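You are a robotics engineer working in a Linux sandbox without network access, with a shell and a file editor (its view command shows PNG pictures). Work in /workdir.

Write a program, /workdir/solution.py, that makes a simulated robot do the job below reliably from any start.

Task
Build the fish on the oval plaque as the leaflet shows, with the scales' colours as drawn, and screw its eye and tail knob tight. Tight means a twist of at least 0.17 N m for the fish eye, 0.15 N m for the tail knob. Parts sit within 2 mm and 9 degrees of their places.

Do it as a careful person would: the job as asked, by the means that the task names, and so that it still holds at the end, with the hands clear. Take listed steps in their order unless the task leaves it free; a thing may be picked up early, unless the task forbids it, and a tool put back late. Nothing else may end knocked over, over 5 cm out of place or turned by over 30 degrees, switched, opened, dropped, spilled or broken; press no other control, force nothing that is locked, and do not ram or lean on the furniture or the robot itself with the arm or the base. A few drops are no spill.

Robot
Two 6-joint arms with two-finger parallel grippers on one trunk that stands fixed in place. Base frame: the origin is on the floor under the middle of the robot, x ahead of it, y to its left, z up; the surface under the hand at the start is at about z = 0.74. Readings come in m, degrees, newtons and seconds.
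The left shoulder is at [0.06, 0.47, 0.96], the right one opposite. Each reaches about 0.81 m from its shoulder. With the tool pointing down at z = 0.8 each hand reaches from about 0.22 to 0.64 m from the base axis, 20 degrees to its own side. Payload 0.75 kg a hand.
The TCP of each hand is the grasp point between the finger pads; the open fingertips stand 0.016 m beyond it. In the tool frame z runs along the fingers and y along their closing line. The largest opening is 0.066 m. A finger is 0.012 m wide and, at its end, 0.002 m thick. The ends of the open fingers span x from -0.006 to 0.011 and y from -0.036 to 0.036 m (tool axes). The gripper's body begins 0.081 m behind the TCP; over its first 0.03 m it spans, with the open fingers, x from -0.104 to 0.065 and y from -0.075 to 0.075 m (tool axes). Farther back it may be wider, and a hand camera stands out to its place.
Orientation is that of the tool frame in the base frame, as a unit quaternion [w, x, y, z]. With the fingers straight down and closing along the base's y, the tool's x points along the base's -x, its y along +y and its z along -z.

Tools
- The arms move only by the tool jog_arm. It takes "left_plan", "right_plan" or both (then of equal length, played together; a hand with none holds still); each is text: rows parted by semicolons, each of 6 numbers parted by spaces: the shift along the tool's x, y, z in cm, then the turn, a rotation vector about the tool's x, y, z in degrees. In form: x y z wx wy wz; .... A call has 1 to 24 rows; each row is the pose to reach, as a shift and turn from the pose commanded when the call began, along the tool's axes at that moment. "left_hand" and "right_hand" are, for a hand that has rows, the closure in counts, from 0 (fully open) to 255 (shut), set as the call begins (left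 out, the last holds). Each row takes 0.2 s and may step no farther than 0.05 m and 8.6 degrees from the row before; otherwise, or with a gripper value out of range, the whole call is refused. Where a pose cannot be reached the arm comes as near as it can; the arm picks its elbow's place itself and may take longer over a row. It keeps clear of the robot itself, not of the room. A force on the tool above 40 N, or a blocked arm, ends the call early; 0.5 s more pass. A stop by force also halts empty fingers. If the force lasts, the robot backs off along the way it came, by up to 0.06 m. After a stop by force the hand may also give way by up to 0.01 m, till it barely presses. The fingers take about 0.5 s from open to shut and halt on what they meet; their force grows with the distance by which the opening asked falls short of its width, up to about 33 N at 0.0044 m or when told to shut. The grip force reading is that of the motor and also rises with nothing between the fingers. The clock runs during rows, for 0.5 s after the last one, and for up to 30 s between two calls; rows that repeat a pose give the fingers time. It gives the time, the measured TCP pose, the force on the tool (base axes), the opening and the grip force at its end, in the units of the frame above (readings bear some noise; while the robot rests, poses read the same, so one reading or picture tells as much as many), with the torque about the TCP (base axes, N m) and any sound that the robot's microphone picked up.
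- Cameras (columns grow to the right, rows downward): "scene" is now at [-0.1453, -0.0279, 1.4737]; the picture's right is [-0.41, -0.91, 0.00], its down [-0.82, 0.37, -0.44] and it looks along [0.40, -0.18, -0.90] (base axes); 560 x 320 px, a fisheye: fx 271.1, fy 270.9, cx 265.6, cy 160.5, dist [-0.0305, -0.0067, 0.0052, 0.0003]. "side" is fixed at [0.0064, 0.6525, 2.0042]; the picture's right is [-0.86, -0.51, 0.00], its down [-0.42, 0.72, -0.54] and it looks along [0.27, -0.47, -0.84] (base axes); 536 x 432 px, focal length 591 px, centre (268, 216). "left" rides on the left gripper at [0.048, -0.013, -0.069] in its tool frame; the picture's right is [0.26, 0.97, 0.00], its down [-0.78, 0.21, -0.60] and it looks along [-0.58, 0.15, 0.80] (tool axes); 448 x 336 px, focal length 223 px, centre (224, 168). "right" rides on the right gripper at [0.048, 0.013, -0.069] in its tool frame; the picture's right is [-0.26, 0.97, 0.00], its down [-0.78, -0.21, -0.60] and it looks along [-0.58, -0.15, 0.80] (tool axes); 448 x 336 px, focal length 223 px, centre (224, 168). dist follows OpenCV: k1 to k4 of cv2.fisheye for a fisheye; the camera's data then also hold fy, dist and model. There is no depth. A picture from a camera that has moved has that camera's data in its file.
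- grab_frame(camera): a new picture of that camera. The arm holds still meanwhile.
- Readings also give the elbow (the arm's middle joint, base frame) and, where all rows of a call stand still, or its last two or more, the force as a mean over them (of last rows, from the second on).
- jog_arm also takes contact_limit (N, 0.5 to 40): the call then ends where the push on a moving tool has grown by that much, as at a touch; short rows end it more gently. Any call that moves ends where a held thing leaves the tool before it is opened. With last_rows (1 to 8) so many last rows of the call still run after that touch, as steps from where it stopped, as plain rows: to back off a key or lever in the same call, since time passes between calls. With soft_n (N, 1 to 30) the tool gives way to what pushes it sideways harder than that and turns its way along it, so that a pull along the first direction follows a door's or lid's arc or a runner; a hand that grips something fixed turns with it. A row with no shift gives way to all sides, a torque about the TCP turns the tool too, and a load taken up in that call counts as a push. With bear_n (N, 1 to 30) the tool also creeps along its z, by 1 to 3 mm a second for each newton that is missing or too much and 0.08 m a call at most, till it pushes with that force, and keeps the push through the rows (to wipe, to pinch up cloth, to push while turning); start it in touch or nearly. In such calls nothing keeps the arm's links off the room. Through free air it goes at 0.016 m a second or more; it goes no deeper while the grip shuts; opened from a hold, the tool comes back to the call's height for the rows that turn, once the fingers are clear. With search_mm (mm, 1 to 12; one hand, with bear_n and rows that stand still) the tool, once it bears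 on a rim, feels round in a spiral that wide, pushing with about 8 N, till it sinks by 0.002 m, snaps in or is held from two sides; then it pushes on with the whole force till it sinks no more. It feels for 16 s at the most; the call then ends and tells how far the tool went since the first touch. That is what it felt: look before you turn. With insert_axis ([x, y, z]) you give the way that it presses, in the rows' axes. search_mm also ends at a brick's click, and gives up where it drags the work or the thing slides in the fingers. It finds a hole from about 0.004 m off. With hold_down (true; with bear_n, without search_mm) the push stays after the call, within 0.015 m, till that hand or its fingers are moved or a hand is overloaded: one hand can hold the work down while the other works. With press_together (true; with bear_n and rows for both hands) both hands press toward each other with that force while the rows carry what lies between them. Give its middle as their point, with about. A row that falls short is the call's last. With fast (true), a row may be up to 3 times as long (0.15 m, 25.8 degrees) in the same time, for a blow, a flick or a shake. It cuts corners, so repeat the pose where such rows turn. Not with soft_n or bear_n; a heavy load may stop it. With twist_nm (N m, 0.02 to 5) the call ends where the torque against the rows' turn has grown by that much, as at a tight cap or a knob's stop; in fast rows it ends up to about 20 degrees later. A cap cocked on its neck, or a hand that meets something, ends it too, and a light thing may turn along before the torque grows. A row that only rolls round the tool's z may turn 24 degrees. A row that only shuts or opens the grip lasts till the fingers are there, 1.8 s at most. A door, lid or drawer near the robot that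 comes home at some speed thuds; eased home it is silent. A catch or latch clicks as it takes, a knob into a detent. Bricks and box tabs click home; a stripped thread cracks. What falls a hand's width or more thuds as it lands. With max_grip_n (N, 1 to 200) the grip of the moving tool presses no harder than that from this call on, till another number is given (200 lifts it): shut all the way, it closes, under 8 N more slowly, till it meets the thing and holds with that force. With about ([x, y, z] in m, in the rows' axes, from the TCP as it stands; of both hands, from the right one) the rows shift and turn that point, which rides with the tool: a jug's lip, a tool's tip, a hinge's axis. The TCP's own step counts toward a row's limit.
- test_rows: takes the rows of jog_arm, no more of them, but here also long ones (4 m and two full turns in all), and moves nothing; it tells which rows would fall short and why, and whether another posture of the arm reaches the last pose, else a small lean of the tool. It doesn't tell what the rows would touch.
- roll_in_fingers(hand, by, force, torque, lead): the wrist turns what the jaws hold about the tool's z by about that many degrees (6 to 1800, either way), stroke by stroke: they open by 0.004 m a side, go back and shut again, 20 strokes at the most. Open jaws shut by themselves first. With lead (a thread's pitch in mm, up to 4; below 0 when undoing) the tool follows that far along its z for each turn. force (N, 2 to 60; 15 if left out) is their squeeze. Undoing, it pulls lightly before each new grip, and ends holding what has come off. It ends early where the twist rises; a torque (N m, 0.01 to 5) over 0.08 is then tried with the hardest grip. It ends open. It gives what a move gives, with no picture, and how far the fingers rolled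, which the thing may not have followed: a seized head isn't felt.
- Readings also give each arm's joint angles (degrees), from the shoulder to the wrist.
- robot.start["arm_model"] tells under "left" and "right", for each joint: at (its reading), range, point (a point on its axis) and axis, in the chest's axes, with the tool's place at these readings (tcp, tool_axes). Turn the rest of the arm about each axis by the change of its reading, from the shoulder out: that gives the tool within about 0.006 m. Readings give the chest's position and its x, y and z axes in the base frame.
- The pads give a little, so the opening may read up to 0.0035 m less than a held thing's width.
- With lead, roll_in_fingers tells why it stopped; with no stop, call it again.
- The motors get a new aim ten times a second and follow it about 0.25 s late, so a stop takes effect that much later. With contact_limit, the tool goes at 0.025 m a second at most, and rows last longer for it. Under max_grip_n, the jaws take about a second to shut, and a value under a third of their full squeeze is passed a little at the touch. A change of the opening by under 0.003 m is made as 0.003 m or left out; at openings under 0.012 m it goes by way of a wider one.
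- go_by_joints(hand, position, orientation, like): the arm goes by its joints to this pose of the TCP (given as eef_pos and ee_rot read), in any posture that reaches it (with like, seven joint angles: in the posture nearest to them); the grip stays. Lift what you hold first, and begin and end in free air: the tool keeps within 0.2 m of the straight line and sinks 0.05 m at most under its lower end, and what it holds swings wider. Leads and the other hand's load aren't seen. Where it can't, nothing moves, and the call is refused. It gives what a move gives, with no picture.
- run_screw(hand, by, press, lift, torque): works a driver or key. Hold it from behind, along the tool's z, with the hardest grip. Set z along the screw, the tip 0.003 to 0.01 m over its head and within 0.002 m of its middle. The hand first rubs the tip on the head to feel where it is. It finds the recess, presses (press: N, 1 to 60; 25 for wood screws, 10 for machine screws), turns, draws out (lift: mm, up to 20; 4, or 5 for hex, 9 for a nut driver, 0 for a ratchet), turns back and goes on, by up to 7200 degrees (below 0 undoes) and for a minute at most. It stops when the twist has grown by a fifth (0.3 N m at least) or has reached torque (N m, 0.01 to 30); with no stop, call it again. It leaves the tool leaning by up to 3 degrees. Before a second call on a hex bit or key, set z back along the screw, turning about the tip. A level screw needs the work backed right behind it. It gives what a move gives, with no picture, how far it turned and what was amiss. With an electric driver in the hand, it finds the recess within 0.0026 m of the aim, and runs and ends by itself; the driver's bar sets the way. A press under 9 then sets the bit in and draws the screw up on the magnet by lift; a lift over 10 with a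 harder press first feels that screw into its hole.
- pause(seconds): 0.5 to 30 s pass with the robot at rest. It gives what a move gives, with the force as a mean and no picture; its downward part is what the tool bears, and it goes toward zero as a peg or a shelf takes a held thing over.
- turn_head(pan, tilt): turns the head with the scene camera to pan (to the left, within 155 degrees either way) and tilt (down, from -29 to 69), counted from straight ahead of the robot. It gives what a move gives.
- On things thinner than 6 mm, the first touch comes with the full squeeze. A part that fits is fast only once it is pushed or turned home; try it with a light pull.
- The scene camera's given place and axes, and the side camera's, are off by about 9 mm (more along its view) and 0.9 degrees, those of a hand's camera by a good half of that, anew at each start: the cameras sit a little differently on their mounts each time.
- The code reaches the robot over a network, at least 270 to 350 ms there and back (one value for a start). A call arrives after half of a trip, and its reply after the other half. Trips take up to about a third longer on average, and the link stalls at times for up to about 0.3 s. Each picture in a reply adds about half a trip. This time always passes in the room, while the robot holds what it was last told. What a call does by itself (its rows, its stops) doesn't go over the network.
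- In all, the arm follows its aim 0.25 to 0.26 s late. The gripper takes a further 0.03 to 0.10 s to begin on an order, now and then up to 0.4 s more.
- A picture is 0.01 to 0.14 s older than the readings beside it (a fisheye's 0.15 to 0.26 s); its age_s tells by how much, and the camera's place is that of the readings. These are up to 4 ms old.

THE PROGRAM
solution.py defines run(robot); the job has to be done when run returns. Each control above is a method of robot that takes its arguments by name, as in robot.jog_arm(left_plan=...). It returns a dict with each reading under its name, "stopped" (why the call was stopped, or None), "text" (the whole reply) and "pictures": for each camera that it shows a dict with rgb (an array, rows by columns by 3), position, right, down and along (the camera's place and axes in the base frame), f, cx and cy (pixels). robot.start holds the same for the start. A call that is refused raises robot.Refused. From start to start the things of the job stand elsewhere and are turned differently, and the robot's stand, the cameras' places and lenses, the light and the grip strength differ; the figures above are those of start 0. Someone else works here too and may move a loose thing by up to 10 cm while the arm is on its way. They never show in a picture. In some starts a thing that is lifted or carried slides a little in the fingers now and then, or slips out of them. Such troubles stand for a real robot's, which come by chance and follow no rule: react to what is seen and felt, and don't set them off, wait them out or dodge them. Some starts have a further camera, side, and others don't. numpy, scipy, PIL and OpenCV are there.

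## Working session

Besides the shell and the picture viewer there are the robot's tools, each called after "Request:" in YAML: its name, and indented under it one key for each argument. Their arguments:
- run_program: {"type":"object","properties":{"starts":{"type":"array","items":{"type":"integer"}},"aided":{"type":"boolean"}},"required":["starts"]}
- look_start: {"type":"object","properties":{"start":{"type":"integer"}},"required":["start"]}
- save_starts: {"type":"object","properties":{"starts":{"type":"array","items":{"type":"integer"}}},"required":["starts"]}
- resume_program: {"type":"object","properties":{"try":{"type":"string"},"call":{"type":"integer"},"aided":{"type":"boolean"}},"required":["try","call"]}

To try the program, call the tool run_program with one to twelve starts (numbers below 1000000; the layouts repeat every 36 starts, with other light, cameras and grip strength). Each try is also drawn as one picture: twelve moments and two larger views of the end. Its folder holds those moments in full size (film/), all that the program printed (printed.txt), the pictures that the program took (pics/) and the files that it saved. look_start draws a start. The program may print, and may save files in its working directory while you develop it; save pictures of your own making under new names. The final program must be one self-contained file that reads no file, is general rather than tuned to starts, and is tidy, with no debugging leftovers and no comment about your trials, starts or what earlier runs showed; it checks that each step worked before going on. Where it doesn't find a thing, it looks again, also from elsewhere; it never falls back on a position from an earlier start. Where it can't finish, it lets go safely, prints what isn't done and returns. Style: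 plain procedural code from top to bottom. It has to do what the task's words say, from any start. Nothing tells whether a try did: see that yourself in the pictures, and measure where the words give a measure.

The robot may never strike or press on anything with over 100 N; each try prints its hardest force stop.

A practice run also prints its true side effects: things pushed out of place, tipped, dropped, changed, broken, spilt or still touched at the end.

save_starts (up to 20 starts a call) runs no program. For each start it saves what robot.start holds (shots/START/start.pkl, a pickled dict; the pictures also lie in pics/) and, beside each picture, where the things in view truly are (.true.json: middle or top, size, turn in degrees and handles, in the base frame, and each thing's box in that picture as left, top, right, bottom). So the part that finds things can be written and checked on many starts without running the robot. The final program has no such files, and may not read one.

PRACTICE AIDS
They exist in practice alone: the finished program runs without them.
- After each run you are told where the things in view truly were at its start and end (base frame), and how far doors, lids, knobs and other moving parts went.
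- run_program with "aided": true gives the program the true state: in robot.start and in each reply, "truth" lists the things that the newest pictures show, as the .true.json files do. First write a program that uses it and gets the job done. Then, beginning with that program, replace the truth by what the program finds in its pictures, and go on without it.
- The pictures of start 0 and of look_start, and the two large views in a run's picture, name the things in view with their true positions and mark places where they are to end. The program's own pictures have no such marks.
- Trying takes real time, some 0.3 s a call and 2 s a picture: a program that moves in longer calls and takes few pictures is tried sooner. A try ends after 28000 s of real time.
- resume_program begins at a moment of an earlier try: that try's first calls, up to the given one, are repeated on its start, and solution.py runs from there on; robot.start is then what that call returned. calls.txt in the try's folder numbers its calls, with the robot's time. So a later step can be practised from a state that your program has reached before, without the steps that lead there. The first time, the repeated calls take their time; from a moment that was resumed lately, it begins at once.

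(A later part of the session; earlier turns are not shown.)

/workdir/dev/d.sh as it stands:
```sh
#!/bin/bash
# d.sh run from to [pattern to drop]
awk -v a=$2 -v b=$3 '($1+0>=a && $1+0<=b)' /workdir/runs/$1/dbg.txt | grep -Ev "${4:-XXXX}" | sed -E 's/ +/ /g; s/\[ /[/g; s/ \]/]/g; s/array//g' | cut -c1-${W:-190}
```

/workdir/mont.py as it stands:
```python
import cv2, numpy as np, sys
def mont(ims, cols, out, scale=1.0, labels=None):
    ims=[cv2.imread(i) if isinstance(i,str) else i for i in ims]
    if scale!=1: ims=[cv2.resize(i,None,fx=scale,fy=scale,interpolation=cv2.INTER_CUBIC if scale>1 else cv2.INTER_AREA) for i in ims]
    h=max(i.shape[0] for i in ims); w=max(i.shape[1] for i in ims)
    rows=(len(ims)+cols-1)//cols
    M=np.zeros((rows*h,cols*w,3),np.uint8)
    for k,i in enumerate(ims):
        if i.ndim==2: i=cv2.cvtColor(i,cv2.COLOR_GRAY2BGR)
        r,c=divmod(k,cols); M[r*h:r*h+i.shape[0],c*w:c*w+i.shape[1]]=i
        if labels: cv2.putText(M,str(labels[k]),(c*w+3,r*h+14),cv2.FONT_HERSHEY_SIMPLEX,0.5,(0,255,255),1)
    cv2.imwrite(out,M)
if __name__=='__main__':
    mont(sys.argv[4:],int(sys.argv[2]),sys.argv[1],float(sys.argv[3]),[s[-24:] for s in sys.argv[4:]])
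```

```bash
cd /workdir && cat src/45_detect.py src/55_survey.py
```

```text
# ---------------------------------------------------------------- finding things in a picture

CELL = 0.002
GRID_X, GRID_Y = np.arange(0.16, 0.82, CELL), np.arange(-1.04, 0.62, CELL)
GRID = np.stack(np.meshgrid(GRID_X, GRID_Y, [TABLE_Z + 0.01], indexing="ij"), -1)[:, :, 0].astype(np.float32)
ON_TABLE = np.diag(np.array([0.008, 0.008, 0.008, 0.05, 0.05, 0.3]) ** 2)
LEAST_SCORES = {"scale": {"teal": 0.58, "red": 0.64, "white": 0.8}, "fin": {"brass": 0.6, "white": 0.8},
                "tail": {"brass": 0.6, "white": 0.82}, "head": {"brass": 0.6, "white": 0.82},
                "tail knob": {"red": 0.5}, "eye": {"white": 0.72}}


def cells_of(points):
    """Column and row in the table's grid."""
    return np.round((np.asarray(points)[..., 1::-1] - [GRID_Y[0], GRID_X[0]]) / CELL).astype(np.int32)


def under(values, points):
    """The values that a map of the table's grid has under these points."""
    column, row = np.moveaxis(np.clip(cells_of(points), 0, np.array(values.shape[::-1]) - 1), -1, 0)
    return values[row, column]


def footprint(kind, T):
    return apply(T, level(kind.outline, kind.height / 3))[:, :2]


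def footprint_map(things):
    cover = np.zeros(GRID.shape[:2], np.uint8)
    for thing in things:
        cv2.fillPoly(cover, [cells_of(footprint(thing.kind, thing.T))], 1)
    return cover > 0


def hues(rgb):
    """Redness and blueness, as logarithms of their share against green."""
    logs = np.log(rgb + 8)
    return logs[..., ::2] - logs[..., 1:2]


def altered(record, **changes):
    return Record(**{**vars(record), **changes})


def unshaded(view):
    """The view with its hues stressed and its light and shade toned down."""
    return altered(view, rgb=np.dstack([hues(view.rgb + 12) * 100, np.log(view.rgb.mean(2) + 20) * 30]))


def opened(mask, cells):
    return grow(~grow(~mask, cells), cells)


def closed(mask, cells):
    return ~grow(~grow(mask, cells), cells)


def from_above(view, camera):
    """The picture laid on the table's grid, and the cells that it shows."""
    points = apply(inv(camera).astype(np.float32), GRID)
    spots = project(view, points).astype(np.float32)
    steep = norm(points) < 2.2 * (camera[2, 3] - TABLE_Z)
    shown = (cv2.remap(view.free.astype(np.uint8), spots, None, cv2.INTER_NEAREST) > 0) & (points[..., 2] > 0.02)
    return cv2.remap(blur(view.rgb, 0.7), spots, None, cv2.INTER_LINEAR), shown & steep


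def table_hue(tops):
    """The hue that most of the work area has in these views from above."""
    middle = (GRID[..., 0] > 0.2) & (GRID[..., 0] < 0.6) & (GRID[..., 1] > -0.75) & (GRID[..., 1] < 0.2)
    samples = np.concatenate([hues(rgb[shown & middle][::7]) for rgb, shown in tops])
    counts, reds, blues = np.histogram2d(*samples.T, bins=100, range=[[-0.5, 0.5]] * 2)
    i, j = np.unravel_index(blur(counts, 2).argmax(), counts.shape)
    return np.array([reds[i], blues[j]], np.float32) + 0.005


def sort_cells(view, camera, wood):
    """What each cell of the table's grid looks like in this view; wood is the table's hue."""
    rgb, shown = from_above(view, camera)
    hue, light = hues(rgb) - wood, rgb.max(2)
    bare = shown & (norm(hue) < 0.07) & (light > 50)
    if bare.sum() < 100:
        bare = shown | ~shown.any()
    usual = np.median(light[bare]) + 1
    weight = shrink(bare & (np.abs(light / usual - 1) < 0.3), 4)
    local = (blur(shrink(light, 4) * weight, 5) + 0.01 * usual) / (blur(weight, 5) + 0.01)
    light = light / cv2.resize(local, light.shape[::-1])
    contrast = cv2.morphologyEx(np.dstack([np.log(light + 0.1), hue]), cv2.MORPH_GRADIENT, np.ones((5, 5))).max(2)
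    return Record(shown=shown, busy=~grow(~shown, 4) & (contrast > 0.22),
                  table=shown & (norm(hue) < 0.2) & (light > 0.5) & (light < 1.25),
                  part=shown & ((norm(hue) > np.where(light > 0.7, 0.4, 0.7)) | (light > 1.25) | (hue[..., 0] < -0.2)),
                  board=shown & (light < 0.9) & (hue[..., 0] > 0.09) & (norm(hue) < 0.7))


def blobs(mask, least, most):
    """The rows and columns of each patch whose area lies between these."""
    count, labels, stats, _ = cv2.connectedComponentsWithStats(mask.astype(np.uint8))
    for label in range(1, count):
        x, y, w, h, area = stats[label]
        if least < area * CELL ** 2 < most:
            yield np.argwhere(labels[y:y + h, x:x + w] == label) + [y, x]


def match_outline(kind, blob, shown, turns, step=1):
    """How well the kind's outline can cover the blob at one of these turns, and its pose for that."""
    half = int(norm(kind.outline).max() / CELL / step) + 2
    margin = 2 * half * step
    corner, size = blob.min(0) - margin, np.ptp(blob, axis=0) + 2 * margin
    inside = np.zeros(size, np.float32)
    inside[tuple((blob - corner).T)] = 1
    visible = np.pad(shown, margin)[corner[0] + margin:, corner[1] + margin:][:size[0], :size[1]]
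    inside, visible = shrink(inside, step), shrink(visible, step)
    matches = []
    for turn in turns:
        stencil = np.zeros((2 * half + 1, 2 * half + 1), np.float32)
        outline = footprint(kind, pose(rot_z(turn)))[:, ::-1] / CELL / step + half
        cv2.fillPoly(stencil, [np.round(outline).astype(np.int32)], 1)
        hit, seen = (cv2.matchTemplate(image, stencil, cv2.TM_CCORR) for image in (inside, visible))
        overlap = hit / (inside.sum() + np.maximum(seen, 0.7 * stencil.sum()) - hit)
        cell = (np.array(np.unravel_index(overlap.argmax(), overlap.shape)) + half + 0.5) * step - 0.5 + corner
        matches.append((overlap.max(), pose(rot_z(turn), np.r_[cell * CELL + [GRID_X[0], GRID_Y[0]], TABLE_Z])))
    return max(matches, key=lambda entry: entry[0])


def levels_for(view, kind, T, coarse=True):
    """The steps of a fit, from coarse to fine, that suit the size of a part in the picture."""
    pixels = view.f * min(kind.shape.radius, 0.04) / norm(T[:3, 3])
    return [(step, 1.2) for step in (8, 4, 2) if (7 if coarse else 18) * step < pixels] + [(1, 1)]


def hue_name(view, pixels, wood):
    core = ~grow(~pixels, 1)
    red, blue = np.median(hues(view.rgb[core if core.sum() > 12 else pixels]) - wood, axis=0)
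    if red < -0.12:
        return "teal"
    if blue < -0.33 and red < -0.7 * blue:
        return "brass"
    return "red" if red + 0.5 * min(blue, 0) > 0.125 else "white"


def colour_of(view, kind, T, wood):
    """The name of the colour that a fitted part shows. Glare may whiten a scale's plate or its knob."""
    labels = paint(view, kind.shape, T) * view.free
    patches = [labels == 3, labels == 7] if kind is SCALE else [labels > 1]
    names = [hue_name(view, pixels, wood) for pixels in patches if pixels.sum() > 3]
    return next((name for name in names if name in ("red", "teal")), names[0] if names else None)


def share_shown(view, kind, T):
    spots = np.round(project(view, apply(T, level(kind.outline, kind.tip_height)))).astype(int)
    inside = (spots >= 0).all(1) & (spots < view.free.shape[::-1]).all(1)
    return view.free[spots[inside, 1], spots[inside, 0]].sum() / len(spots)


def find_parts(view, camera, wood, skip):
    """The loose parts that a view shows outside the cells to skip, posed in the camera's frame."""
    cells, found = sort_cells(view, camera, wood), []
    for blob in blobs(opened(closed(cells.part & ~skip, 2) & cells.shown, 1), 180e-6, 0.012):
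        guesses = []
        for kind in LOOSE_KINDS:
            if 0.45 < len(blob) * CELL ** 2 / kind.area < 2:
                for turns in [[0]] if kind in NUTS else np.arange(0, 360, 15).reshape(6, 4):
                    overlap, T = match_outline(kind, blob, cells.shown, turns)
                    guesses.append((overlap, kind, inv(camera) @ T))
        fits = []
        for overlap, kind, T in guesses:
            if overlap > max(0.45, max(g[0] for g in guesses) - 0.15):
                fit = fit_shape(view, kind.shape, T, ON_TABLE, levels_for(view, kind, T), T)
                if fit and fit.strain < 16:
                    fit.kind, fit.colour = kind, colour_of(view, kind, fit.T, wood)
                    if fit.score > LEAST_SCORES[kind.name].get(fit.colour, 1):
                        fits.append(fit)
        best = max(fits, key=lambda f: f.score, default=None)
        if best and share_shown(view, best.kind, best.T) > (0.6 if best.kind in (FIN, TAIL, HEAD) else 0.85):
            found.append(best)
    return found


def ways_to_lie(view, camera, kind, spot, lift):
    """The poses that fit best for a part that lies in any way near a spot, propped up by about lift."""
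    tries = []
    for rest in kind.rests:
        for turn in [0] if kind in NUTS and abs(rest[2, 2]) > 0.9 else range(0, 360, 30):
            lying = pose(rot_z(turn), spot + [0, 0, lift]) @ rest
            T, spread = inv(camera) @ lying, on_level(lying, variances(0.008, 12, 0.004 + lift / 2, 6 + 400 * lift))
            step = min(levels_for(view, kind, T)[0][0], 2)
            start = slide(view, kind.shape, T, spread, step, view.free)
            tries.append((match(view, kind.shape, start, view.free, step), T, spread, start))
    fits = [fit_shape(view, kind.shape, T, spread, levels_for(view, kind, T), start)
            for _, T, spread, start in sorted(tries, key=lambda entry: -entry[0])[:12]]
    return [camera @ fit.T for fit in sorted(filter(None, fits), key=lambda fit: 0.003 * fit.strain - fit.score)[:5]]


def find_boards(view, camera, wood):
    """Where the plaque may lie going by its outline alone, each pose with its merit."""
    cells, boards = sort_cells(view, camera, wood), []
    for blob in blobs(opened(closed(opened(cells.board, 2), 6), 6), 0.015, 0.1):
        filled = cv2.fillConvexPoly(np.zeros(cells.shown.shape, np.uint8), cv2.convexHull(blob[:, ::-1].copy()), 1)
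        overlap, T = match_outline(PLAQUE, np.argwhere((filled > 0) & cells.shown), cells.shown, range(0, 360, 10), 4)
        fit = overlap > 0.6 and fit_shape(view, BOARD, inv(camera) @ T, 4 * ON_TABLE, [(8, 1.5), (4, 1.5), (2, 1.5)])
        if fit:
            boards.append((fit.score * overlap * len(blob) ** 0.5, camera @ fit.T))
    return boards


def plaque_guesses(view, camera, last):
    """Where the plaque most likely lies if it has been pushed from its last pose."""
    fits = []
    for turn in range(-40, 41, 10):
        T = inv(camera) @ last @ pose(rot_z(turn))
        T = slide(view, BOARD, T, variances(0.05, 0, 0, 0), 4, view.free)
        T = inv(camera) @ flat(camera @ T)
        fits.append(fit_shape(view, BOARD, T, variances(0.015, 8, 0.003, 0.5), [(8, 1.5), (4, 1.5), (2, 1.5), (1, 1.2)]))
    return [last] + [camera @ fit.T for fit in sorted(filter(None, fits), key=lambda fit: -fit.score)[:3]]


def bright_dots(view):
    """The pixels of the sixty clearest small bright spots."""
    grey = blur(np.log(view.rgb.mean(2) + 30), 2.5)
    xx, xy, yy = (cv2.Sobel(grey, -1, 2 - order, order) for order in range(3))
    dots = (xx * yy - xy * xy) * (xx < 0) * ~grow(~view.free, 4)
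    rows, columns = np.nonzero((dots > 0) & (dots == cv2.dilate(dots, np.ones((9, 9)))))
    return np.c_[columns, rows][np.argsort(-dots[rows, columns])[:60]].astype(float)


def lock_plaque(view, T):
    """The bare plaque's fit by the pattern of its pegs, from a rough pose in the camera's frame
    that may be half a turn off; None if they don't show."""
    pegs = level([peg[:2] for peg in SCALE_PEGS + FIN_PEGS + [TAIL_PIN, HEAD_PIN]], PEG_TOP) * MM
    dots, camera = bright_dots(view), inv(T)
    rays = np.c_[(dots - view.centre) / view.f, np.ones(len(dots))] @ camera[:3, :3].T
    spots = camera[:3, 3] + rays * (pegs[0, 2] - camera[2, 3]) / rays[:, 2:]
    best = np.ones((len(pegs), 1))
    for turn in np.r_[-21:22:3, 159:202:3]:
        apart = spots - apply(pose(rot_z(turn)), pegs)[:, None]
        tries = [norm(apart - move) for move in apart[norm(apart) < 0.08]]
        best = min(tries + [best], key=lambda misses: np.minimum(misses.min(1), 0.008).sum())
    hit = best.min(1) < 0.006
    if hit.sum() < 8:
        return None
    _, turn, place = cv2.solvePnP(pegs[hit], (dots[best.argmin(1)[hit]] - view.centre) / view.f, np.eye(3), None,
                                  flags=cv2.SOLVEPNP_SQPNP)
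    T = nudge(np.r_[place, turn].ravel())
    fit = fit_shape(view, PEGS, T, ON_TABLE, [(2, 1.2), (1, 1)], T)
    fit = fit and fit_shape(view, PLAQUE.shape, T, ON_TABLE, [(1, 1.2), (1, 1)], fit.T)
    if fit and match(view, RIM, fit.T, view.free) > 0.2:
        return Record(T=fit.T, merit=hit.sum() + fit.score)
    return None


# ---------------------------------------------------------------- keeping track of things

CAMERA_PLACES = {"left": (0.0478, -0.0127, -0.0694), "right": (0.0478, 0.0127, -0.0694)}
STATIONS = {"right": [(0.35, -0.12), (0.36, -0.42), (0.35, -0.72)], "left": [(0.35, 0.06), (0.36, 0.28)]}


def new_job(robot):
    """parts are the loose parts that are known; fitted are the steps that are done, in their order."""
    job = Record(robot=robot, reading=robot.start, known=new_filter(), arms={}, plaque=None, parts=[], fitted=[],
                 steps=leaflet_steps(), lost={}, leaflet=np.full(len(GRID_Y), np.inf))
    for hand in HANDS:
        q, camera = read_joints(robot.start, hand), stated_camera(robot.start["pictures"][hand])
        tool = forward(hand, q)
        mount = pose((inv(tool) @ camera)[:3, :3], CAMERA_PLACES[hand])
        job.arms[hand] = Record(hand=hand, q=q, command=tool, stated_mount=mount, stated_bias=camera @ inv(tool @ mount),
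                                mount=mount, wood=None, load=None, width=None, gripped=None, held=None)
    return job


def new_thing(job, kind, colour, T, fallen=False):
    """A fallen part is one that doesn't stand upright on the table."""
    thing = Record(kind=kind, colour=colour, T=T if fallen else flat(T), slots=None, sightings=0, fallen=fallen)
    loosen(job.known, thing, 0.03, 15)
    return thing


def flat(T):
    return pose(rot_z(yaw_of(T)), [T[0, 3], T[1, 3], TABLE_Z])


def lowest(kind, T):
    return apply(T, kind.shape.points)[:, 2].min()


def name_of(thing):
    return f"{thing.colour} scale" if thing.kind is SCALE else thing.kind.name


def alike(a, b):
    return a.kind is b.kind and (a.kind is not SCALE or a.colour == b.colour)


def without(things, thing):
    return [other for other in things if other is not thing]


def silhouettes(job, view):
    """The pixels of each fitted part, and those that neither the fingers nor the hand's load hide."""
    plaque, arm = inv(camera_pose(job.known, view)) @ job.plaque.T, job.arms[view.hand]
    free = view.free
    if arm.load is not None:
        free = free & ~grow(paint(view, arm.load.kind.shape, inv(arm.mount) @ arm.held), 6)
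    return [paint(view, part.kind.shape, plaque @ part.seat) > 0 for part in job.fitted], free


def union(masks, like):
    return np.any([np.zeros_like(like)] + masks, axis=0)


def track_plaque(job, view, start=None):
    """Refines the plaque's pose, and with it the arm's; False if the view doesn't confirm it."""
    expected = expect(job.known, view, job.plaque)
    masks, free = silhouettes(job, view)
    levels = [(4, 1.2), (2, 1.2), (1, 1)] if start is None else [(1, 1)]
    fit = fit_shape(view, PLAQUE.shape, expected.T, expected.spread, levels, start, free & ~grow(union(masks, free), 5))
    if not fit or fit.score < 0.4 or fit.strain > 40:
        return False
    absorb(job.known, [job.plaque] + job.parts, expected, fit)
    return True


def track_work(job, view):
    """Refines the plaque's pose by its own marks and by the fitted parts that show best."""
    confirmed = track_plaque(job, view)
    masks, free = silhouettes(job, view)
    shown = [free & ~grow(union(masks[i + 1:], free), 4) & (grow(mask, 3) | ~union(masks[:i], free))
             for i, mask in enumerate(masks)]
    merits = [(mask & clear).sum() ** 0.5 * (mask & clear).sum() / (mask.sum() + 1) for mask, clear in zip(masks, shown)]
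    for i in np.argsort(merits)[::-1][:2]:
        part = job.fitted[i]
        expected = expect(job.known, view, job.plaque, part.seat, variances(0.5 * MM, 2, 0.8 * MM, 1))
        fit = merits[i] > 15 and fit_shape(view, part.kind.shape, expected.T, expected.spread,
                                           levels_for(view, part.kind, expected.T), free=shown[i])
        if fit and fit.score > 0.55 and fit.strain < 20:
            absorb(job.known, [job.plaque] + job.parts, expected, fit)
            confirmed = True
    return confirmed


def note_colour(job, view, part, T):
    """Corrects the colour of a scale that glare had whitened."""
    colour = colour_of(view, part.kind, T, job.arms[view.hand].wood)
    if colour in ("red", "teal") and part.colour == "white" and not part.fallen:
        part.colour = colour


def track_part(job, view, part, start=None, least=0.4):
    """Refines a loose part's pose, trusting its distance least; False if the view doesn't confirm it."""
    ray = np.r_[(inv(part.T) @ camera_pose(job.known, view))[:3, 3], 0, 0, 0] * (0.06 if part.kind in NUTS else 0.007)
    expected = expect(job.known, view, part, play=RIGID + np.outer(ray, ray))
    fit = fit_shape(unshaded(view) if part.fallen else view, part.kind.shape, expected.T, expected.spread,
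                    levels_for(view, part.kind, expected.T, start is None), start)
    if not fit or fit.score < least or fit.strain > 30:
        return False
    note_colour(job, view, part, fit.T)
    fit.information /= 4
    absorb(job.known, [job.plaque] + job.parts, expected, fit)
    return True


def same_part(job, view, part, fit):
    if part.kind is not fit.kind or {part.colour, fit.colour} == {"red", "teal"}:
        return False
    expected = expect(job.known, view, part)
    return norm(gap(expected.T, fit.T)[:2]) < min(0.045, 0.018 + 3 * np.sqrt(expected.spread[:2, :2].trace()))


def lies_within(part, other):
    spot = apply(inv(other.T), part.T[:3, 3])[:2]
    return other.kind.area > part.kind.area and cv2.pointPolygonTest(other.kind.outline.astype(np.float32), spot, False) > 0


def take_stock(job, view):
    """Enters the loose parts that a view shows, but none that is only a piece of a larger one."""
    camera, wood = camera_pose(job.known, view), job.arms[view.hand].wood
    for fit in sorted(find_parts(view, camera, wood, footprint_map([job.plaque])), key=lambda fit: -fit.score):
        part = next((part for part in job.parts if same_part(job, view, part, fit)), None)
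        if part is None:
            part = new_thing(job, fit.kind, fit.colour, camera_pose(job.known, view) @ fit.T)
            job.parts.append(part)
        part.sightings += track_part(job, view, part, fit.T)
    job.parts = [part for part in job.parts if part.sightings and not any(lies_within(part, p) for p in job.parts)]


# ---------------------------------------------------------------- surveying the table

def sweep(job, arm, aside=0.0, heading=0):
    """Pictures of this arm's side of the table."""
    views = []
    for i, (x, y) in enumerate(STATIONS[arm.hand]):
        for ahead, pitch in ((-0.05, -22), (0.03, -6), (0.1, 10))[::-1 if i % 2 else 1]:
            if swing(job, arm, pose(tool_axes(heading, pitch), [x + ahead, y + aside, 1.02])):
                views.append(look(job, arm))
    swing(job, arm, PARKS[arm.hand])
    return views


def chart(job, views):
    """Maps the bare table and, for each column of its grid, the x at which the leaflet's foot stands."""
    sorts = [sort_cells(view, camera_pose(job.known, view), job.arms[view.hand].wood) for view in views]
    shown = sum(cells.shown for cells in sorts)
    known = grow(footprint_map([job.plaque] + job.parts), 11)
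    busy = sum(grow(cells.busy, 2) for cells in sorts) > 0.4 * shown + 0.1
    printed = opened(closed(busy & ~known & (GRID[..., 0] > 0.5), 16), 14)
    leaflet = max(blobs(printed, 0.01, 1), key=len, default=np.zeros((0, 2), int))
    front = np.full(len(GRID_Y), 9.0)
    np.minimum.at(front, leaflet[:, 1], GRID_X[leaflet[:, 0]] + 0.01)
    job.leaflet = median_filter(front, 41)
    plain = sum(cells.table for cells in sorts) > 0.5 * shown
    bare = opened(closed((plain & ~busy) | known, 2) & (GRID[..., 0] < job.leaflet), 8)
    patches, sides = cv2.connectedComponents(bare.astype(np.uint8))[1], GRID_Y[known.any(0)]
    job.table = (patches == under(patches, job.plaque.T[:3, 3])) & (GRID_Y > sides[0] - 0.12) & (GRID_Y < sides[-1] + 0.15)
    job.parts = [part for part in job.parts if clearance(job, part.T[:3, 3]) > 0]


def circle_round(job, arm, point):
    """Pictures of a point from several sides."""
    views = []
    for turn, pitch, distance in ((-80, 0, 0.22), (-20, -10, 0.25), (110, 0, 0.22), (50, -15, 0.24), (50, 0, 0.19)):
        tool = aimed_at(arm, point, tool_axes(bearing(arm, point) + turn, pitch), distance)
        if swing(job, arm, reading_for(job.known, arm.hand, tool)):
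            views.append(look(job, arm))
    return views


def measure_plaque(job, views, board):
    """Measures the plaque, and with it the arm, from views of a board; False if that isn't the plaque."""
    fits = [(view, lock_plaque(view, inv(camera_pose(job.known, view)) @ board)) for view in views]
    fits = sorted([(view, fit) for view, fit in fits if fit], key=lambda pair: -pair[1].merit)
    for view, fit in fits:
        if job.plaque is None:
            job.plaque = new_thing(job, PLAQUE, "brown", camera_pose(job.known, view) @ fit.T)
            loosen(job.known, job.plaque, 0.03, 10, tilt=0.1)
        job.known.P[ARM_SLOTS[view.hand][:6], ARM_SLOTS[view.hand][:6]] += 0.1 ** 2
        enter_view(job.known, view)
        track_plaque(job, view, fit.T)
    return bool(fits)


def locate_plaque(job, views):
    """Takes a closer look at the likeliest boards in these views till one is the plaque."""
    arm = job.arms["right"]
    boards = [board for view in views for board in find_boards(view, camera_pose(job.known, view), arm.wood)]
    return any(measure_plaque(job, circle_round(job, arm, apply(flat(T), OVAL_MIDDLE + [0, 0, 0.02])), flat(T))
               for _, T in sorted(boards, key=lambda board: -board[0])[:3])


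def survey(job):
    """Measures both cameras' mounts and finds plaque, leaflet and parts; False without the plaque."""
    for hand in sorted(HANDS, key=lambda h: -abs(job.arms[h].command[1, 3])):
        swing(job, job.arms[hand], at_height(PARKS[hand], 1.0))
    views = {}
    for hand, arm in job.arms.items():
        if opening(job, arm) < OPEN - 2 * MM:
            set_fingers(job, arm, OPEN)
        views[hand] = sweep(job, arm)
        arm.mount = fit_mount(views[hand], arm.stated_mount)
        for view in views[hand]:
            view.mount, view.free = arm.mount, ~finger_mask(view, arm.mount)
        arm.wood = table_hue([from_above(view, camera_pose(job.known, view)) for view in views[hand]])
    if not (locate_plaque(job, views["right"]) or locate_plaque(job, sweep(job, job.arms["right"], 0.12, 20))):
        return False
    for view in views["right"] + views["left"]:
        enter_view(job.known, view)
        take_stock(job, view)
    chart(job, views["right"] + views["left"])
    job.spot_efforts = spot_efforts(job)
    return True
```

```bash
cd /workdir && W=170 dev/d.sh 023_start40 44 70 'track_plaque|track_work' | head -60; cat dev/v2.py; cat dev/lib.py
```

```text
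44 fit lock_plaque 36 [] 0.94 strain 0.0 x [-0.13 -0.1 0.73 0.1 -0.03 0.25]
44 fit lock_plaque 36 plaque 0.76 strain 0.0 x [-0.04 0.01 0.33 0.41 0.25 0.31]
44 fit lock_plaque 38 [] 0.93 strain 0.0 x [0.05 -0.14 1.46 0.18 0.17 0.1]
44 fit lock_plaque 38 plaque 0.77 strain 0.0 x [0.15 0.01 0.31 0.47 0.04 0.16]
44 fit lock_plaque 40 [] 0.93 strain 0.0 x [-0.01 0.08 0.74 0.25 0.19 -0.21]
44 fit lock_plaque 40 plaque 0.79 strain 0.1 x [-0.12 0.14 0.6 0.53 0.44 -0.25]
44 fit lock_plaque 42 [] 0.94 strain 0.0 x [0.06 -0.07 0.62 0.39 -0.13 0.1]
44 fit lock_plaque 42 plaque 0.73 strain 0.1 x [0.03 0.18 -0.65 0.75 0.09 0.06]
44 fit lock_plaque 44 [] 0.94 strain 0.4 x [0.09 -0.8 1.7 -1.33 0.95 0.64]
44 fit lock_plaque 44 plaque 0.75 strain 0.2 x [0.06 -0.6 1.56 -0.72 0.94 0.59]
44 fit track_part 17 scale 0.93 strain 1.5 x [-0.15 0.07 3.49 -0.34 -0.12 -0.32]
44 fit track_part 17 scale 0.93 strain 0.5 x [-0.39 -0.81 -2.06 -0.01 -0.05 1.15]
44 fit track_part 17 scale 0.93 strain 0.4 x [3.73 0.78 -0.57 0.01 -0.07 -7.77]
44 fit track_part 17 scale 0.87 strain 1.6 x [0.1 -0.55 -3.68 0.18 0.23 3.27]
44 fit track_part 17 scale 0.85 strain 0.1 x [-0.56 0.07 -0.9 -0.02 0.08 -1.38]
44 fit track_part 17 scale 0.74 strain 0.2 x [0.07 -0.22 -1.45 -0.1 0.04 1.13]
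44 fit track_part 17 scale 0.73 strain 1.0 x [0.17 -0.65 -3.12 -0.13 -0.12 -1.51]
44 fit track_part 19 scale 0.95 strain 0.6 x [0.46 1.75 -1.2 0.1 0.03 -1.31]
44 fit track_part 19 scale 0.80 strain 1.3 x [0.06 -0.08 -3.93 0.13 -0.24 -0.06]
44 fit track_part 19 scale 0.75 strain 0.7 x [-0.74 1.33 -1.13 -0.03 0.06 -0.43]
44 fit track_part 19 scale 0.77 strain 0.1 x [0.18 -0.21 0.51 -0.01 0.03 -0.44]
44 fit track_part 19 scale 0.68 strain 0.9 x [0.44 0.39 1.05 0.02 0.03 0.56]
44 fit track_part 19 scale 0.60 strain 0.2 x [2.78 1.62 -0.99 -0.02 0.01 3.01]
44 fit track_part 21 scale 0.96 strain 0.5 x [-0.21 1.36 -0.71 0.1 -0.05 0.95]
44 fit track_part 21 scale 0.83 strain 3.3 x [-0.68 1.58 -5.13 -0.1 -0.04 0.14]
44 fit track_part 21 scale 0.72 strain 0.5 x [0.17 0.39 0.54 -0.01 0.1 -1.02]
44 fit track_part 21 scale 0.64 strain 0.0 x [0.04 -0.12 0.11 0. -0.01 1.58]
44 fit track_part 23 tail 0.80 strain 4.6 x [1.96 -0.11 6.27 -0.24 -0.05 0.08]
44 fit track_part 27 scale 0.88 strain 9.5 x [-6.26 -7.73 -6.61 -0.1 0.12 -0.31]
44 fit track_part 27 head 0.73 strain 6.5 x [0.38 0.43 6.53 0.18 0.89 -0.25]
44 fit track_part 29 fin 0.87 strain 0.9 x [-1.71 0.29 3.33 0.02 0.39 -0.3]
44 fit track_part 29 tail 0.85 strain 3.7 x [2.17 -2.03 2.87 0.47 -0.21 0.79]
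44 fit track_part 29 fin 0.81 strain 0.4 x [-0.06 -0.28 1.84 0.05 0.14 -0.39]
44 fit track_part 31 fin 0.89 strain 0.5 x [-1.75 -0.47 0.12 -0.03 0.08 0.6]
44 fit track_part 31 tail 0.77 strain 2.2 x [-0.03 -1.09 3.86 0.16 0.03 0.15]
44 fit track_part 33 tail 0.87 strain 2.3 x [0.2 1.06 2.84 -0.02 0.12 -0.11]
44 fit track_part 33 fin 0.78 strain 1.2 x [0.61 -0.77 0.02 -0.03 0.01 0.18]
44 fit track_part 33 fin 0.78 strain 2.3 x [0.11 -1.2 3.4 0.06 0.1 0.44]
44 fit track_part 4 scale 0.95 strain 0.4 x [0.45 -0.07 2.23 -0.95 1.18 0.02]
44 fit track_part 4 scale 0.88 strain 10.5 x [7.7 -9.71 -11.34 0.28 0.78 -3.82]
44 fit track_part 4 scale 0.86 strain 4.6 x [4.76 15.5 -4.64 0.57 -0.73 -2.47]
44 fit track_part 4 scale 0.81 strain 0.8 x [-0.44 -0.42 -2.42 0.07 0.5 -1.35]
44 fit track_part 6 scale 0.92 strain 1.7 x [-3.64 0.12 -1.89 0.2 0.08 0.22]
44 fit track_part 6 scale 0.86 strain 2.6 x [0.86 -1.91 -0.51 -0.29 -0.09 0.25]
44 fit track_part 8 scale 0.92 strain 1.1 x [-0.44 0.92 -3.19 0.01 0.28 -0.85]
44 fit track_part 8 scale 0.86 strain 2.8 x [1.19 -1.8 0.51 0.1 0.15 0.08]
44 fit track_part 8 scale 0.61 strain 2.2 x [-1.95 0.34 -0.16 -0.11 0.14 -3.29]
44 fit track_part 12 scale 0.77 strain 2.4 x [3.42 -4.67 -2.95 -0.59 -0.01 -0.18]
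44 TRIAL! teal scale
46 fit track_part 46 scale 0.19 strain 0.7 x [2.57 1.24 2.53 0.1 -0.06 2.75]
46 NOT SEEN
52 fit track_part 52 scale 0.93 strain 5.8 x [2.79 0.41 5.8 0.74 -0.47 -0.34]
52 fit track_part 52 scale 0.81 strain 1.0 x [1.79 -1.53 -0.45 0.1 -0.03 -1.01]
52 fit track_part 52 scale 0.80 strain 1.7 x [0.46 -2.03 -1.2 0.35 -0.02 -1.]
56 INSPECT! [0.66 -0.14] 0.80 ('scale', 0, ([0.66, -0.14, 0.74]))
56 fit track_part 56 scale 0.84 strain 0.4 x [1.14 0.79 1.14 0.24 -0.02 -0.11]
56 TRUE []
56 TRIAL! white scale
60 fit track_part 60 scale 0.88 strain 1.8 x [-4.26 -3.51 -2.04 -0.02 -0.34 -0.02]
60 sighted [-5.02 -3.13 -1.55 -0.01 -0.17 0.02] tool off [-4.24 -5.73 -42.5 -0.36 -0.07 -0.18]
# usage: v2.py out cols run:n,n,n ...   full views with fits overlaid (o suffix)
exec(open('/workdir/dev/lib.py').read())
ims=[];lab=[]
for a in sys.argv[3:]:
    run,ns=a.split(':'); L,V=stream(run)
    for n in ns.split(','):
        k=min(V,key=lambda i:abs(i-int(n.rstrip('o'))-.1)); v=V[k]; im=bgr(v)
        if n[-1]=='o':
            for e in L:
                if e['what']=='fit' and e['view']==k and e['fit'] and e['kind']: overlay(v,KINDS[e['kind']].shape,e['fit']['T'],im)
        ims.append(im); lab.append(run[4:]+' '+str(k))
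mont(ims,int(sys.argv[2]),'/workdir/v/'+sys.argv[1]+'.png',1,lab)
import sys,os,glob,pickle,time,json; sys.path.insert(0,'/workdir')
os.environ['OMP_NUM_THREADS']='1'; os.environ['OPENBLAS_NUM_THREADS']='1'
for f in sorted(glob.glob('/workdir/src/*.py')): exec(compile(open(f).read(),f,'exec'))
from mont import mont
np.set_printoptions(suppress=True,linewidth=200,precision=2)
U=np.array([1e3,1e3,1e3,1/DEG,1/DEG,1/DEG])
def mkview(p): return Record(rgb=p['rgb'].astype('f4'),f=p['f'],centre=np.array([p['cx'],p['cy']])-.5,softness=.6,C=from_axes([p['right'],p['down'],p['along']],p['position']))
def show(view,shape,T,size=200):
    u=project(view,apply(T,shape.points)); c=(u.min(0)+u.max(0))/2; r=max((u.max(0)-u.min(0)).max()/2+8,10); r=min(r,260); z=size/(2*r); corner=c-r
    im=cv2.warpAffine(view.rgb,np.array([[z,0,(.5-corner[0])*z-.5],[0,z,(.5-corner[1])*z-.5]]),(size,size),flags=cv2.INTER_CUBIC).clip(0,255).astype('u1')[...,::-1].copy()
    l=paint(view,shape,T,corner,(size,size),z); e=(l!=np.roll(l,1,0))|(l!=np.roll(l,1,1)); o=im.copy(); o[e]=o[e]*.4+np.array([255,0,255])*.6
    return np.vstack([im,o])
def load(run):
    L=pickle.load(open('/workdir/runs/'+run+'/log.pkl','rb')); out=[]
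    for h in HANDS:
        p=L[0]['r']['pictures'][h]; X=inv(forward(h,read_joints(L[0]['r'],h)))@mkview(p).C; vs=[]
        for i,e in enumerate(L):
            if h in e['r'].get('pictures',{}):
                v=mkview(e['r']['pictures'][h]); v.width=e['last'][h+'_width']; v.tag=e['tag']; v.i=i; v.hand=h; v.q=inverse(h,v.C@inv(X)); v.truth=e['r'].get('truth'); v.run=run
                if e['last'][h+'_joint angles'][5]>0: vs.append(v)
        M=fit_mount([v for v in vs if v.width>.065],X)
        for v in vs: v.mount=M; v.free=~finger_mask(v,M); v.C=forward(h,v.q)@M
        out+=vs
    return out
KINDS={k.name:k for k in LOOSE_KINDS+[PLAQUE]}
def stream(run):
    f=open(glob.glob('/workdir/runs/'+run+'/log.bin')[0],'rb'); L=[]
    while 1:
        try: L.append(pickle.load(f))
        except (EOFError,pickle.UnpicklingError): break
    V={}
    for e in L:
        if e['what']=='view':
            v=Record(**e['view']); v.rgb=v.rgb.astype('f4'); v.C=e['C']; v.free=~finger_mask(v,v.mount); V[v.n]=v
    return L,V
def bgr(v): return v.rgb.clip(0,255).astype('u1')[...,::-1].copy()
def overlay(v,shape,T,im=None,col=(255,0,255)):
    im=bgr(v) if im is None else im; l=paint(v,shape,T); e=(l!=np.roll(l,1,0))|(l!=np.roll(l,1,1)); im[e]=im[e]*.4+np.array(col)*.6; return im
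def cached(pat='*',half=None):
    fs=sorted(glob.glob('/workdir/cache/'+pat+'.pkl'))
    for f in fs if half is None else fs[half::2]:
        V,truth=pickle.load(open(f,'rb'))
        for v in V: v.rgb=v.rgb.astype('f4')
        yield os.path.basename(f)[:-4],V,truth
def jobs(pat='*',half=None):
    fs=sorted(glob.glob('/workdir/cache/job_'+pat+'.j'))
    for f in fs if half is None else fs[half::2]:
        job=pickle.load(open(f,'rb'))
        for t in job.parts+[job.plaque]+job.steps: t.kind=KINDS[t.kind]
        yield os.path.basename(f)[4:-2],job
```

```bash
cd /workdir && cat src/30_fit.py src/35_fingers.py src/40_filter.py
```

```text
# ---------------------------------------------------------------- fitting a shape to a picture

def project(view, points):
    return view.f * points[..., :2] / np.maximum(points[..., 2:], 0.01) + view.centre


def paint(view, shape, T, corner=0, size=None, zoom=1):
    """The shape's label at each pixel of a zoomed window of the view."""
    spots = np.round(((project(view, apply(T, shape.points)) - corner + 0.5) * zoom - 0.5) * 16).astype(np.int32)
    labels = np.zeros(view.rgb.shape[:2] if size is None else size[::-1], np.uint8)
    from_below = -T[:3, 2] @ T[:3, 3] < 0.008
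    for label, span, hull in shape.faces[::-1 if from_below else 1]:
        cv2.fillPoly(labels, [cv2.convexHull(spots[span]) if hull else spots[span]], label, 8, 4)
    return labels


def blur(image, sigma):
    return cv2.GaussianBlur(image, (0, 0), sigma).reshape(image.shape)


def grow(mask, pixels):
    disc = cv2.getStructuringElement(cv2.MORPH_ELLIPSE, (2 * pixels + 1, 2 * pixels + 1))
    return cv2.dilate(mask.astype(np.uint8), disc) > 0


def shrink(image, step):
    h, w = image.shape[0] // step, image.shape[1] // step
    return cv2.resize(image[:h * step, :w * step].astype(np.float32), (w, h), interpolation=cv2.INTER_AREA)


def detail(window, image):
    """The fine structure of an image at the window's usable pixels."""
    masked = image * window.mask
    return (blur(masked, window.fine)[window.used] / window.fine_sum
            - blur(masked, 3 * window.fine)[window.used] / window.wide_sum)


def open_window(view, shape, T, step, fine, free):
    """The picture round the shape, shrunk by step and smoothed by fine; None if too little shows."""
    clear = shrink(free, step) > 0.9
    usable = clear & grow(paint(view, shape, T, 0, clear.shape[::-1], 1 / step), int(2 + 3 * fine))
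    if usable.sum() < 60:
        return None
    x, y, w, h = cv2.boundingRect(usable.astype(np.uint8))
    used = np.nonzero(usable[y:y + h, x:x + w])
    mask = usable[y:y + h, x:x + w, None].astype(np.float32)
    window = Record(corner=np.array([x, y]) * step, size=np.array([w, h]), step=step, fine=fine, used=used,
                    mask=mask, fine_sum=blur(mask, fine)[used], wide_sum=blur(mask, 3 * fine)[used])
    window.seen = detail(window, shrink(view.rgb, step)[y:y + h, x:x + w])
    return window


def coverage(view, window, shape, T):
    """For each pixel of the window, the share that each label covers."""
    labels = paint(view, shape, T, window.corner, window.size * 4, 4 / window.step)
    shares = [cv2.resize(cv2.compare(labels, label + 1, cv2.CMP_EQ), window.size, interpolation=cv2.INTER_AREA)
              for label in range(shape.labels)]
    return np.dstack(shares).astype(np.float32) / 255


def drawn(view, window, image):
    return detail(window, blur(image, view.softness / window.step))


def local_mean(window, values):
    image = np.zeros(window.mask.shape, np.float32)
    image[window.used] = values.sum(1, keepdims=True)
    side = 2 * int(8 * window.fine) + 1
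    return cv2.blur(cv2.blur(image, (side, side)), (side, side))[window.used][:, None]


def tint(window, basis, weights):
    """The labels' colours and the local glare that explain the window best, and what they leave."""
    weighted = basis.T * weights
    colours = np.linalg.solve(weighted @ basis + 1e-2 * np.eye(len(weighted)), weighted @ window.seen)
    model = basis @ colours
    floor = 0.1 * (model ** 2).sum(1).mean() + 1e-6
    glare = (local_mean(window, model * window.seen) + floor) / (local_mean(window, model ** 2) + floor)
    glare = np.clip(glare, 0.3, 2.5)
    return colours.astype(np.float32), glare, window.seen - glare * model


def match(view, shape, T, free, step=1):
    """The share of the picture's detail round the shape that it explains as it is posed."""
    window = open_window(view, shape, T, step, 1.2, free)
    if window is None:
        return 0
    left = tint(window, drawn(view, window, coverage(view, window, shape, T)), 1)[2]
    return 1 - (left ** 2).sum() / ((window.seen ** 2).sum() + 1e-6)


def slide(view, shape, T, spread, step, free):
    """The pose after the shift across the view that matches best, within what its spread allows."""
    window = open_window(view, shape, T, step, 1, free)
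    if window is None:
        return T
    to_pixels = np.c_[np.eye(2), -T[:2, 3] / T[2, 3]] @ T[:3, :3] * view.f / T[2, 3] / step
    doubt = to_pixels @ spread[:3, :3] @ to_pixels.T + np.eye(2)
    reach = int(min(3.5 * np.sqrt(doubt.max()), 40))
    mask, rgb = (shrink(free, step) > 0.9).astype(np.float32)[..., None], shrink(view.rgb, step)
    fine, wide = (blur(rgb * mask, sigma) / (blur(mask, sigma) + 1e-6) for sigma in (1, 3))
    (x, y), (w, h) = window.corner // step, window.size + 2 * reach
    seen = np.pad((fine - wide) * mask, [(reach, reach), (reach, reach), (0, 0)])[y:y + h, x:x + w]
    patterns, sizes, _ = np.linalg.svd(drawn(view, window, coverage(view, window, shape, T)), full_matrices=False)
    stencil, explained = np.zeros(window.mask.shape[:2], np.float32), 0
    for pattern in patterns.T[sizes > 0.05]:
        stencil[window.used] = pattern
        explained += sum(cv2.matchTemplate(plane, stencil, cv2.TM_CCORR) ** 2 for plane in cv2.split(seen))
    total = cv2.matchTemplate((seen ** 2).sum(2) + 0.3, window.mask, cv2.TM_CCORR)
    shifts = np.mgrid[-reach:reach + 1, -reach:reach + 1].T
    merit = explained / total * np.exp(-(shifts @ np.linalg.inv(doubt) * shifts).sum(-1) / 40)
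    return shift(*shifts.reshape(-1, 2)[merit.argmax()] * step * T[2, 3] / view.f, 0) @ T


def fit_shape(view, shape, T0, spread, levels, start=None, free=None):
    """Moves the shape from its expected pose T0 in the camera's frame till it matches the picture.

    spread is the covariance of that pose. The result holds the pose, the share of the picture's
    detail that it explains and the information that the picture gives; None if it is out of view.
    """
    free = view.free if free is None else free
    x = gap(T0, slide(view, shape, T0, spread, min(levels[0][0], 2), free) if start is None else start)
    prior = np.linalg.inv(spread)
    for step, fine in levels:
        window = open_window(view, shape, T0 @ nudge(x), step, fine, free)
        if window is None:
            return None
        weights = np.ones(len(window.seen), np.float32)
        probes = step * fine * norm(T0[:3, 3]) / view.f * np.r_[1, 1, 1, np.ones(3) * 1.5 / shape.radius]
        for turn in range(8):
            basis = drawn(view, window, coverage(view, window, shape, T0 @ nudge(x)))
            colours, glare, left = tint(window, basis, weights)
            misfit = (left ** 2).sum(1)
            weights = 1 / (1 + misfit / (4 * misfit.mean() + 1e-6))
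            if turn % 4 == 0:
                changes = [coverage(view, window, shape, T0 @ nudge(x + d))
                           - coverage(view, window, shape, T0 @ nudge(x - d)) for d in np.diag(probes)]
                slopes = np.array([(glare * drawn(view, window, c @ colours)).ravel() for c in changes])
                slopes = slopes / (2 * probes[:, None])
            weighted = slopes * np.repeat(weights, 3) / (40 * fine ** 2 * (weights * misfit).mean() + 1e-6)
            information = weighted @ slopes.T
            change = np.linalg.solve(information + prior, weighted @ left.ravel() - prior @ x)
            x += change
            if np.abs(change / probes).max() < 0.1:
                break
    score = 1 - misfit.sum() / ((window.seen ** 2).sum() + 1e-6)
    return Record(T=T0 @ nudge(x), x=x, information=information, score=score, strain=x @ prior @ x)


# ---------------------------------------------------------------- the hand in its own camera

def finger_edges(width):
    """Points and directions along the straight edges of both fingertips, in the tool's frame."""
    front, rear = np.array([8.32, 0, 16.14]), np.array([-1.41, 0, 16.14])
    edges = [([14.51, 14.76, -13.86], front + [0, 2.16, 0], np.linspace(0, 0.93, 10)),
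             (front, rear, np.linspace(0.2, 0.8, 6)),
             (rear, [-12.01, 2.87, -13.86], np.linspace(0.07, 1.3, 12))]
    points, directions = [], []
    for side in (1, -1):
        for a, b, shares in edges:
            a, b = (np.array([a, b]) * MM + [0, width / 2, 0]) * [1, side, 1]
            points += [a + (b - a) * share for share in shares]
            directions += [(b - a) * side] * len(shares)
    return np.array(points), np.array(directions)


def fit_mount(views, nominal):
    """The camera's true pose on the hand, from the outline of the open fingers."""
    view = views[0]
    grey = np.percentile([blur(v.rgb.mean(2), 0.7) for v in views], 70, axis=0)
    points, directions = finger_edges(view.width)
    sigmas = np.repeat([0.003, 0.005], 3)
    x = np.zeros(6)
    for reach in (30, 20, 12, 8, 5, 3, 3, 2, 2, 2):
        T = inv(nominal @ nudge(x * sigmas))
        spots = project(view, apply(T, points))
        along = project(view, apply(T, points + directions * 1e-3)) - spots
        across = along[:, ::-1] * [-1, 1] / norm(along)[:, None]
        offsets = np.arange(-reach - 1, reach + 1.01, 0.125)
        probes = spots[:, None] + across[:, None] * offsets[:, None]
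        profile = map_coordinates(np.minimum(grey, 70) if reach > 3 else grey, probes.T[::-1], mode="nearest").T
        rise = profile[:, 12:-4] - profile[:, 4:-12]
        best = rise.argmax(1)
        good = (rise.max(1) > (3 if reach > 3 else 8)) & (best > 0) & (best < rise.shape[1] - 1)
        edge = spots + across * offsets[8:-8][best, None]
        for _ in range(3):
            tries = [inv(nominal @ nudge((x + d) * sigmas)) for d in np.r_[[np.zeros(6)], np.eye(6) * 1e-4]]
            errors = np.array([((project(view, apply(T, points)) - edge) * across).sum(1)[good] for T in tries])
            errors /= 0.15 * reach
            slopes = (errors[1:] - errors[0]) / 1e-4
            weighted = slopes / (1 + errors[0] ** 2)
            x -= np.linalg.solve(weighted @ slopes.T + np.eye(6), weighted @ errors[0] + x)
    return nominal @ nudge(x * sigmas)


def finger_mask(view, mount):
    """The pixels that the fingers hide."""
    blade = np.array([[8.4, 0, 16.2], [8.4, 2.2, 16.2], [-1.5, 0, 16.2], [-1.5, 2.2, 16.2],
                      [24, 0, -56], [24, 33, -56], [-26, 5, -56], [-26, 33, -56]])
    loop = np.array([[17, 17, -24], [17, 28, -24], [20, 38, -33], [20, 100, -58], [30, 100, -65],
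                     [30, 3, -65], [-90, 3, -65], [-90, 100, -65], [-20, 17, -24]])
    faces = [(1, (piece + [0, view.width / MM / 2, 0]) * [1, side, 1], True)
             for side in (1, -1) for piece in (blade, loop)]
    return grow(paint(view, make_shape(faces), inv(mount)), 3)


# ---------------------------------------------------------------- what is known of arms and things
#
# One Kalman filter holds each arm's errors and each thing's pose. An arm has six joint offsets,
# six give-ways under the hand's weight, six joint errors that hold only near one posture and
# a shift of the fingers on the wrist.

ARM_SIGMAS = np.r_[1, 0.6, 0.6, 2.5, 2.5, 2.5, 0.01, 1, 1.5, 1.5, 2, 0.01,
                   0.1, 0.1, 0.1, 0.35, 0.35, 0.2, MM, MM, MM]
ARM_MEANS = np.r_[np.zeros(9), 7.7, 2.5, np.zeros(10)]
ARM_SLOTS = {"left": np.arange(21), "right": np.arange(21, 42)}


def new_filter():
    return Record(x=np.tile(ARM_MEANS, 2), P=np.diag(np.tile(ARM_SIGMAS, 2) ** 2),
                  posture={hand: np.zeros(6) for hand in HANDS})


def likeness(known, hand, q):
    return np.exp(-0.5 * (((q - known.posture[hand]) / 25) ** 2).sum())


def true_tool(known, hand, q, errors=None):
    """Where the tool truly is when the joints read q."""
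    e = known.x[ARM_SLOTS[hand]] if errors is None else errors
    bent = q + e[:6] + e[6:12] * sag_levers(hand, q) + e[12:18] * likeness(known, hand, q)
    return forward(hand, bent) @ pose(p=e[18:])


def reading_for(known, hand, T):
    """The pose that the arm reads when the tool truly is at T."""
    read = T
    for _ in range(4):
        q = inverse(hand, read)
        read = forward(hand, q) @ inv(true_tool(known, hand, q)) @ T
    return read


def variances(sideways, turn, height, tilt):
    """The covariance of a pose with these standard deviations, in m and degrees."""
    return np.diag(np.array([sideways, sideways, height, tilt * DEG, tilt * DEG, turn * DEG]) ** 2)


def on_level(T, spread):
    """A covariance in the table's axes turned into those of the pose T."""
    turn = np.kron(np.eye(2), T[:3, :3])
    return turn.T @ spread @ turn


def loosen(known, thing, sideways, turn, height=0.4 * MM, tilt=0.3):
    """Forgets a thing's pose but for these standard deviations."""
    if thing.slots is None:
        thing.slots = np.arange(6) + len(known.P)
        known.P = np.pad(known.P, (0, 6))
    known.P[thing.slots] = known.P[:, thing.slots] = 0
    known.P[np.ix_(thing.slots, thing.slots)] = on_level(thing.T, variances(sideways, turn, height, tilt))


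def jostle(known, thing, sideways, turn):
    """Allows for a thing having slid on the table by about this much."""
    known.P[np.ix_(thing.slots, thing.slots)] += on_level(thing.T, variances(sideways, turn, 0, 0))


def enter_view(known, view):
    """Lets the posture's own errors fade as far as the arm has moved since its last picture."""
    slots, keep = ARM_SLOTS[view.hand][12:18], 0.95 * likeness(known, view.hand, view.q)
    known.x[slots] *= keep
    known.P[slots] *= keep
    known.P[:, slots] *= keep
    known.P[slots, slots] += (1 - keep ** 2) * ARM_SIGMAS[12:18] ** 2
    known.posture[view.hand] = view.q


def camera_pose(known, view, errors=None):
    return true_tool(known, view.hand, view.q, errors) @ view.mount


RIGID = variances(0.2 * MM, 0.1, 0.2 * MM, 0.1)


def expect(known, view, thing, seat=np.eye(4), play=RIGID):
    """The pose in the camera's frame of a thing, or of a part that has some play on a seat of it,
    with its covariance and its slopes by the filter's state."""
    slots = ARM_SLOTS[view.hand]
    T = inv(camera_pose(known, view)) @ thing.T @ seat
    H = np.zeros((6, len(known.P)))
    H[:, thing.slots] = carried_to(seat)
    for slot, d in zip(slots, np.eye(len(slots)) * 1e-4):
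        H[:, slot] = gap(T, inv(camera_pose(known, view, known.x[slots] + d)) @ thing.T @ seat) / 1e-4
    return Record(T=T, H=H, play=play, spread=H @ known.P @ H.T + play)


def absorb(known, things, expected, fit):
    """Updates the filter and all things in it with one fit."""
    link = known.P @ expected.H.T
    change = link @ np.linalg.solve(expected.spread, fit.x)
    known.P -= link @ fit.information @ np.linalg.solve(np.eye(6) + expected.spread @ fit.information, link.T)
    known.P = (known.P + known.P.T) / 2
    known.x += change[:len(known.x)]
    for thing in things:
        thing.T = thing.T @ nudge(change[thing.slots])
```

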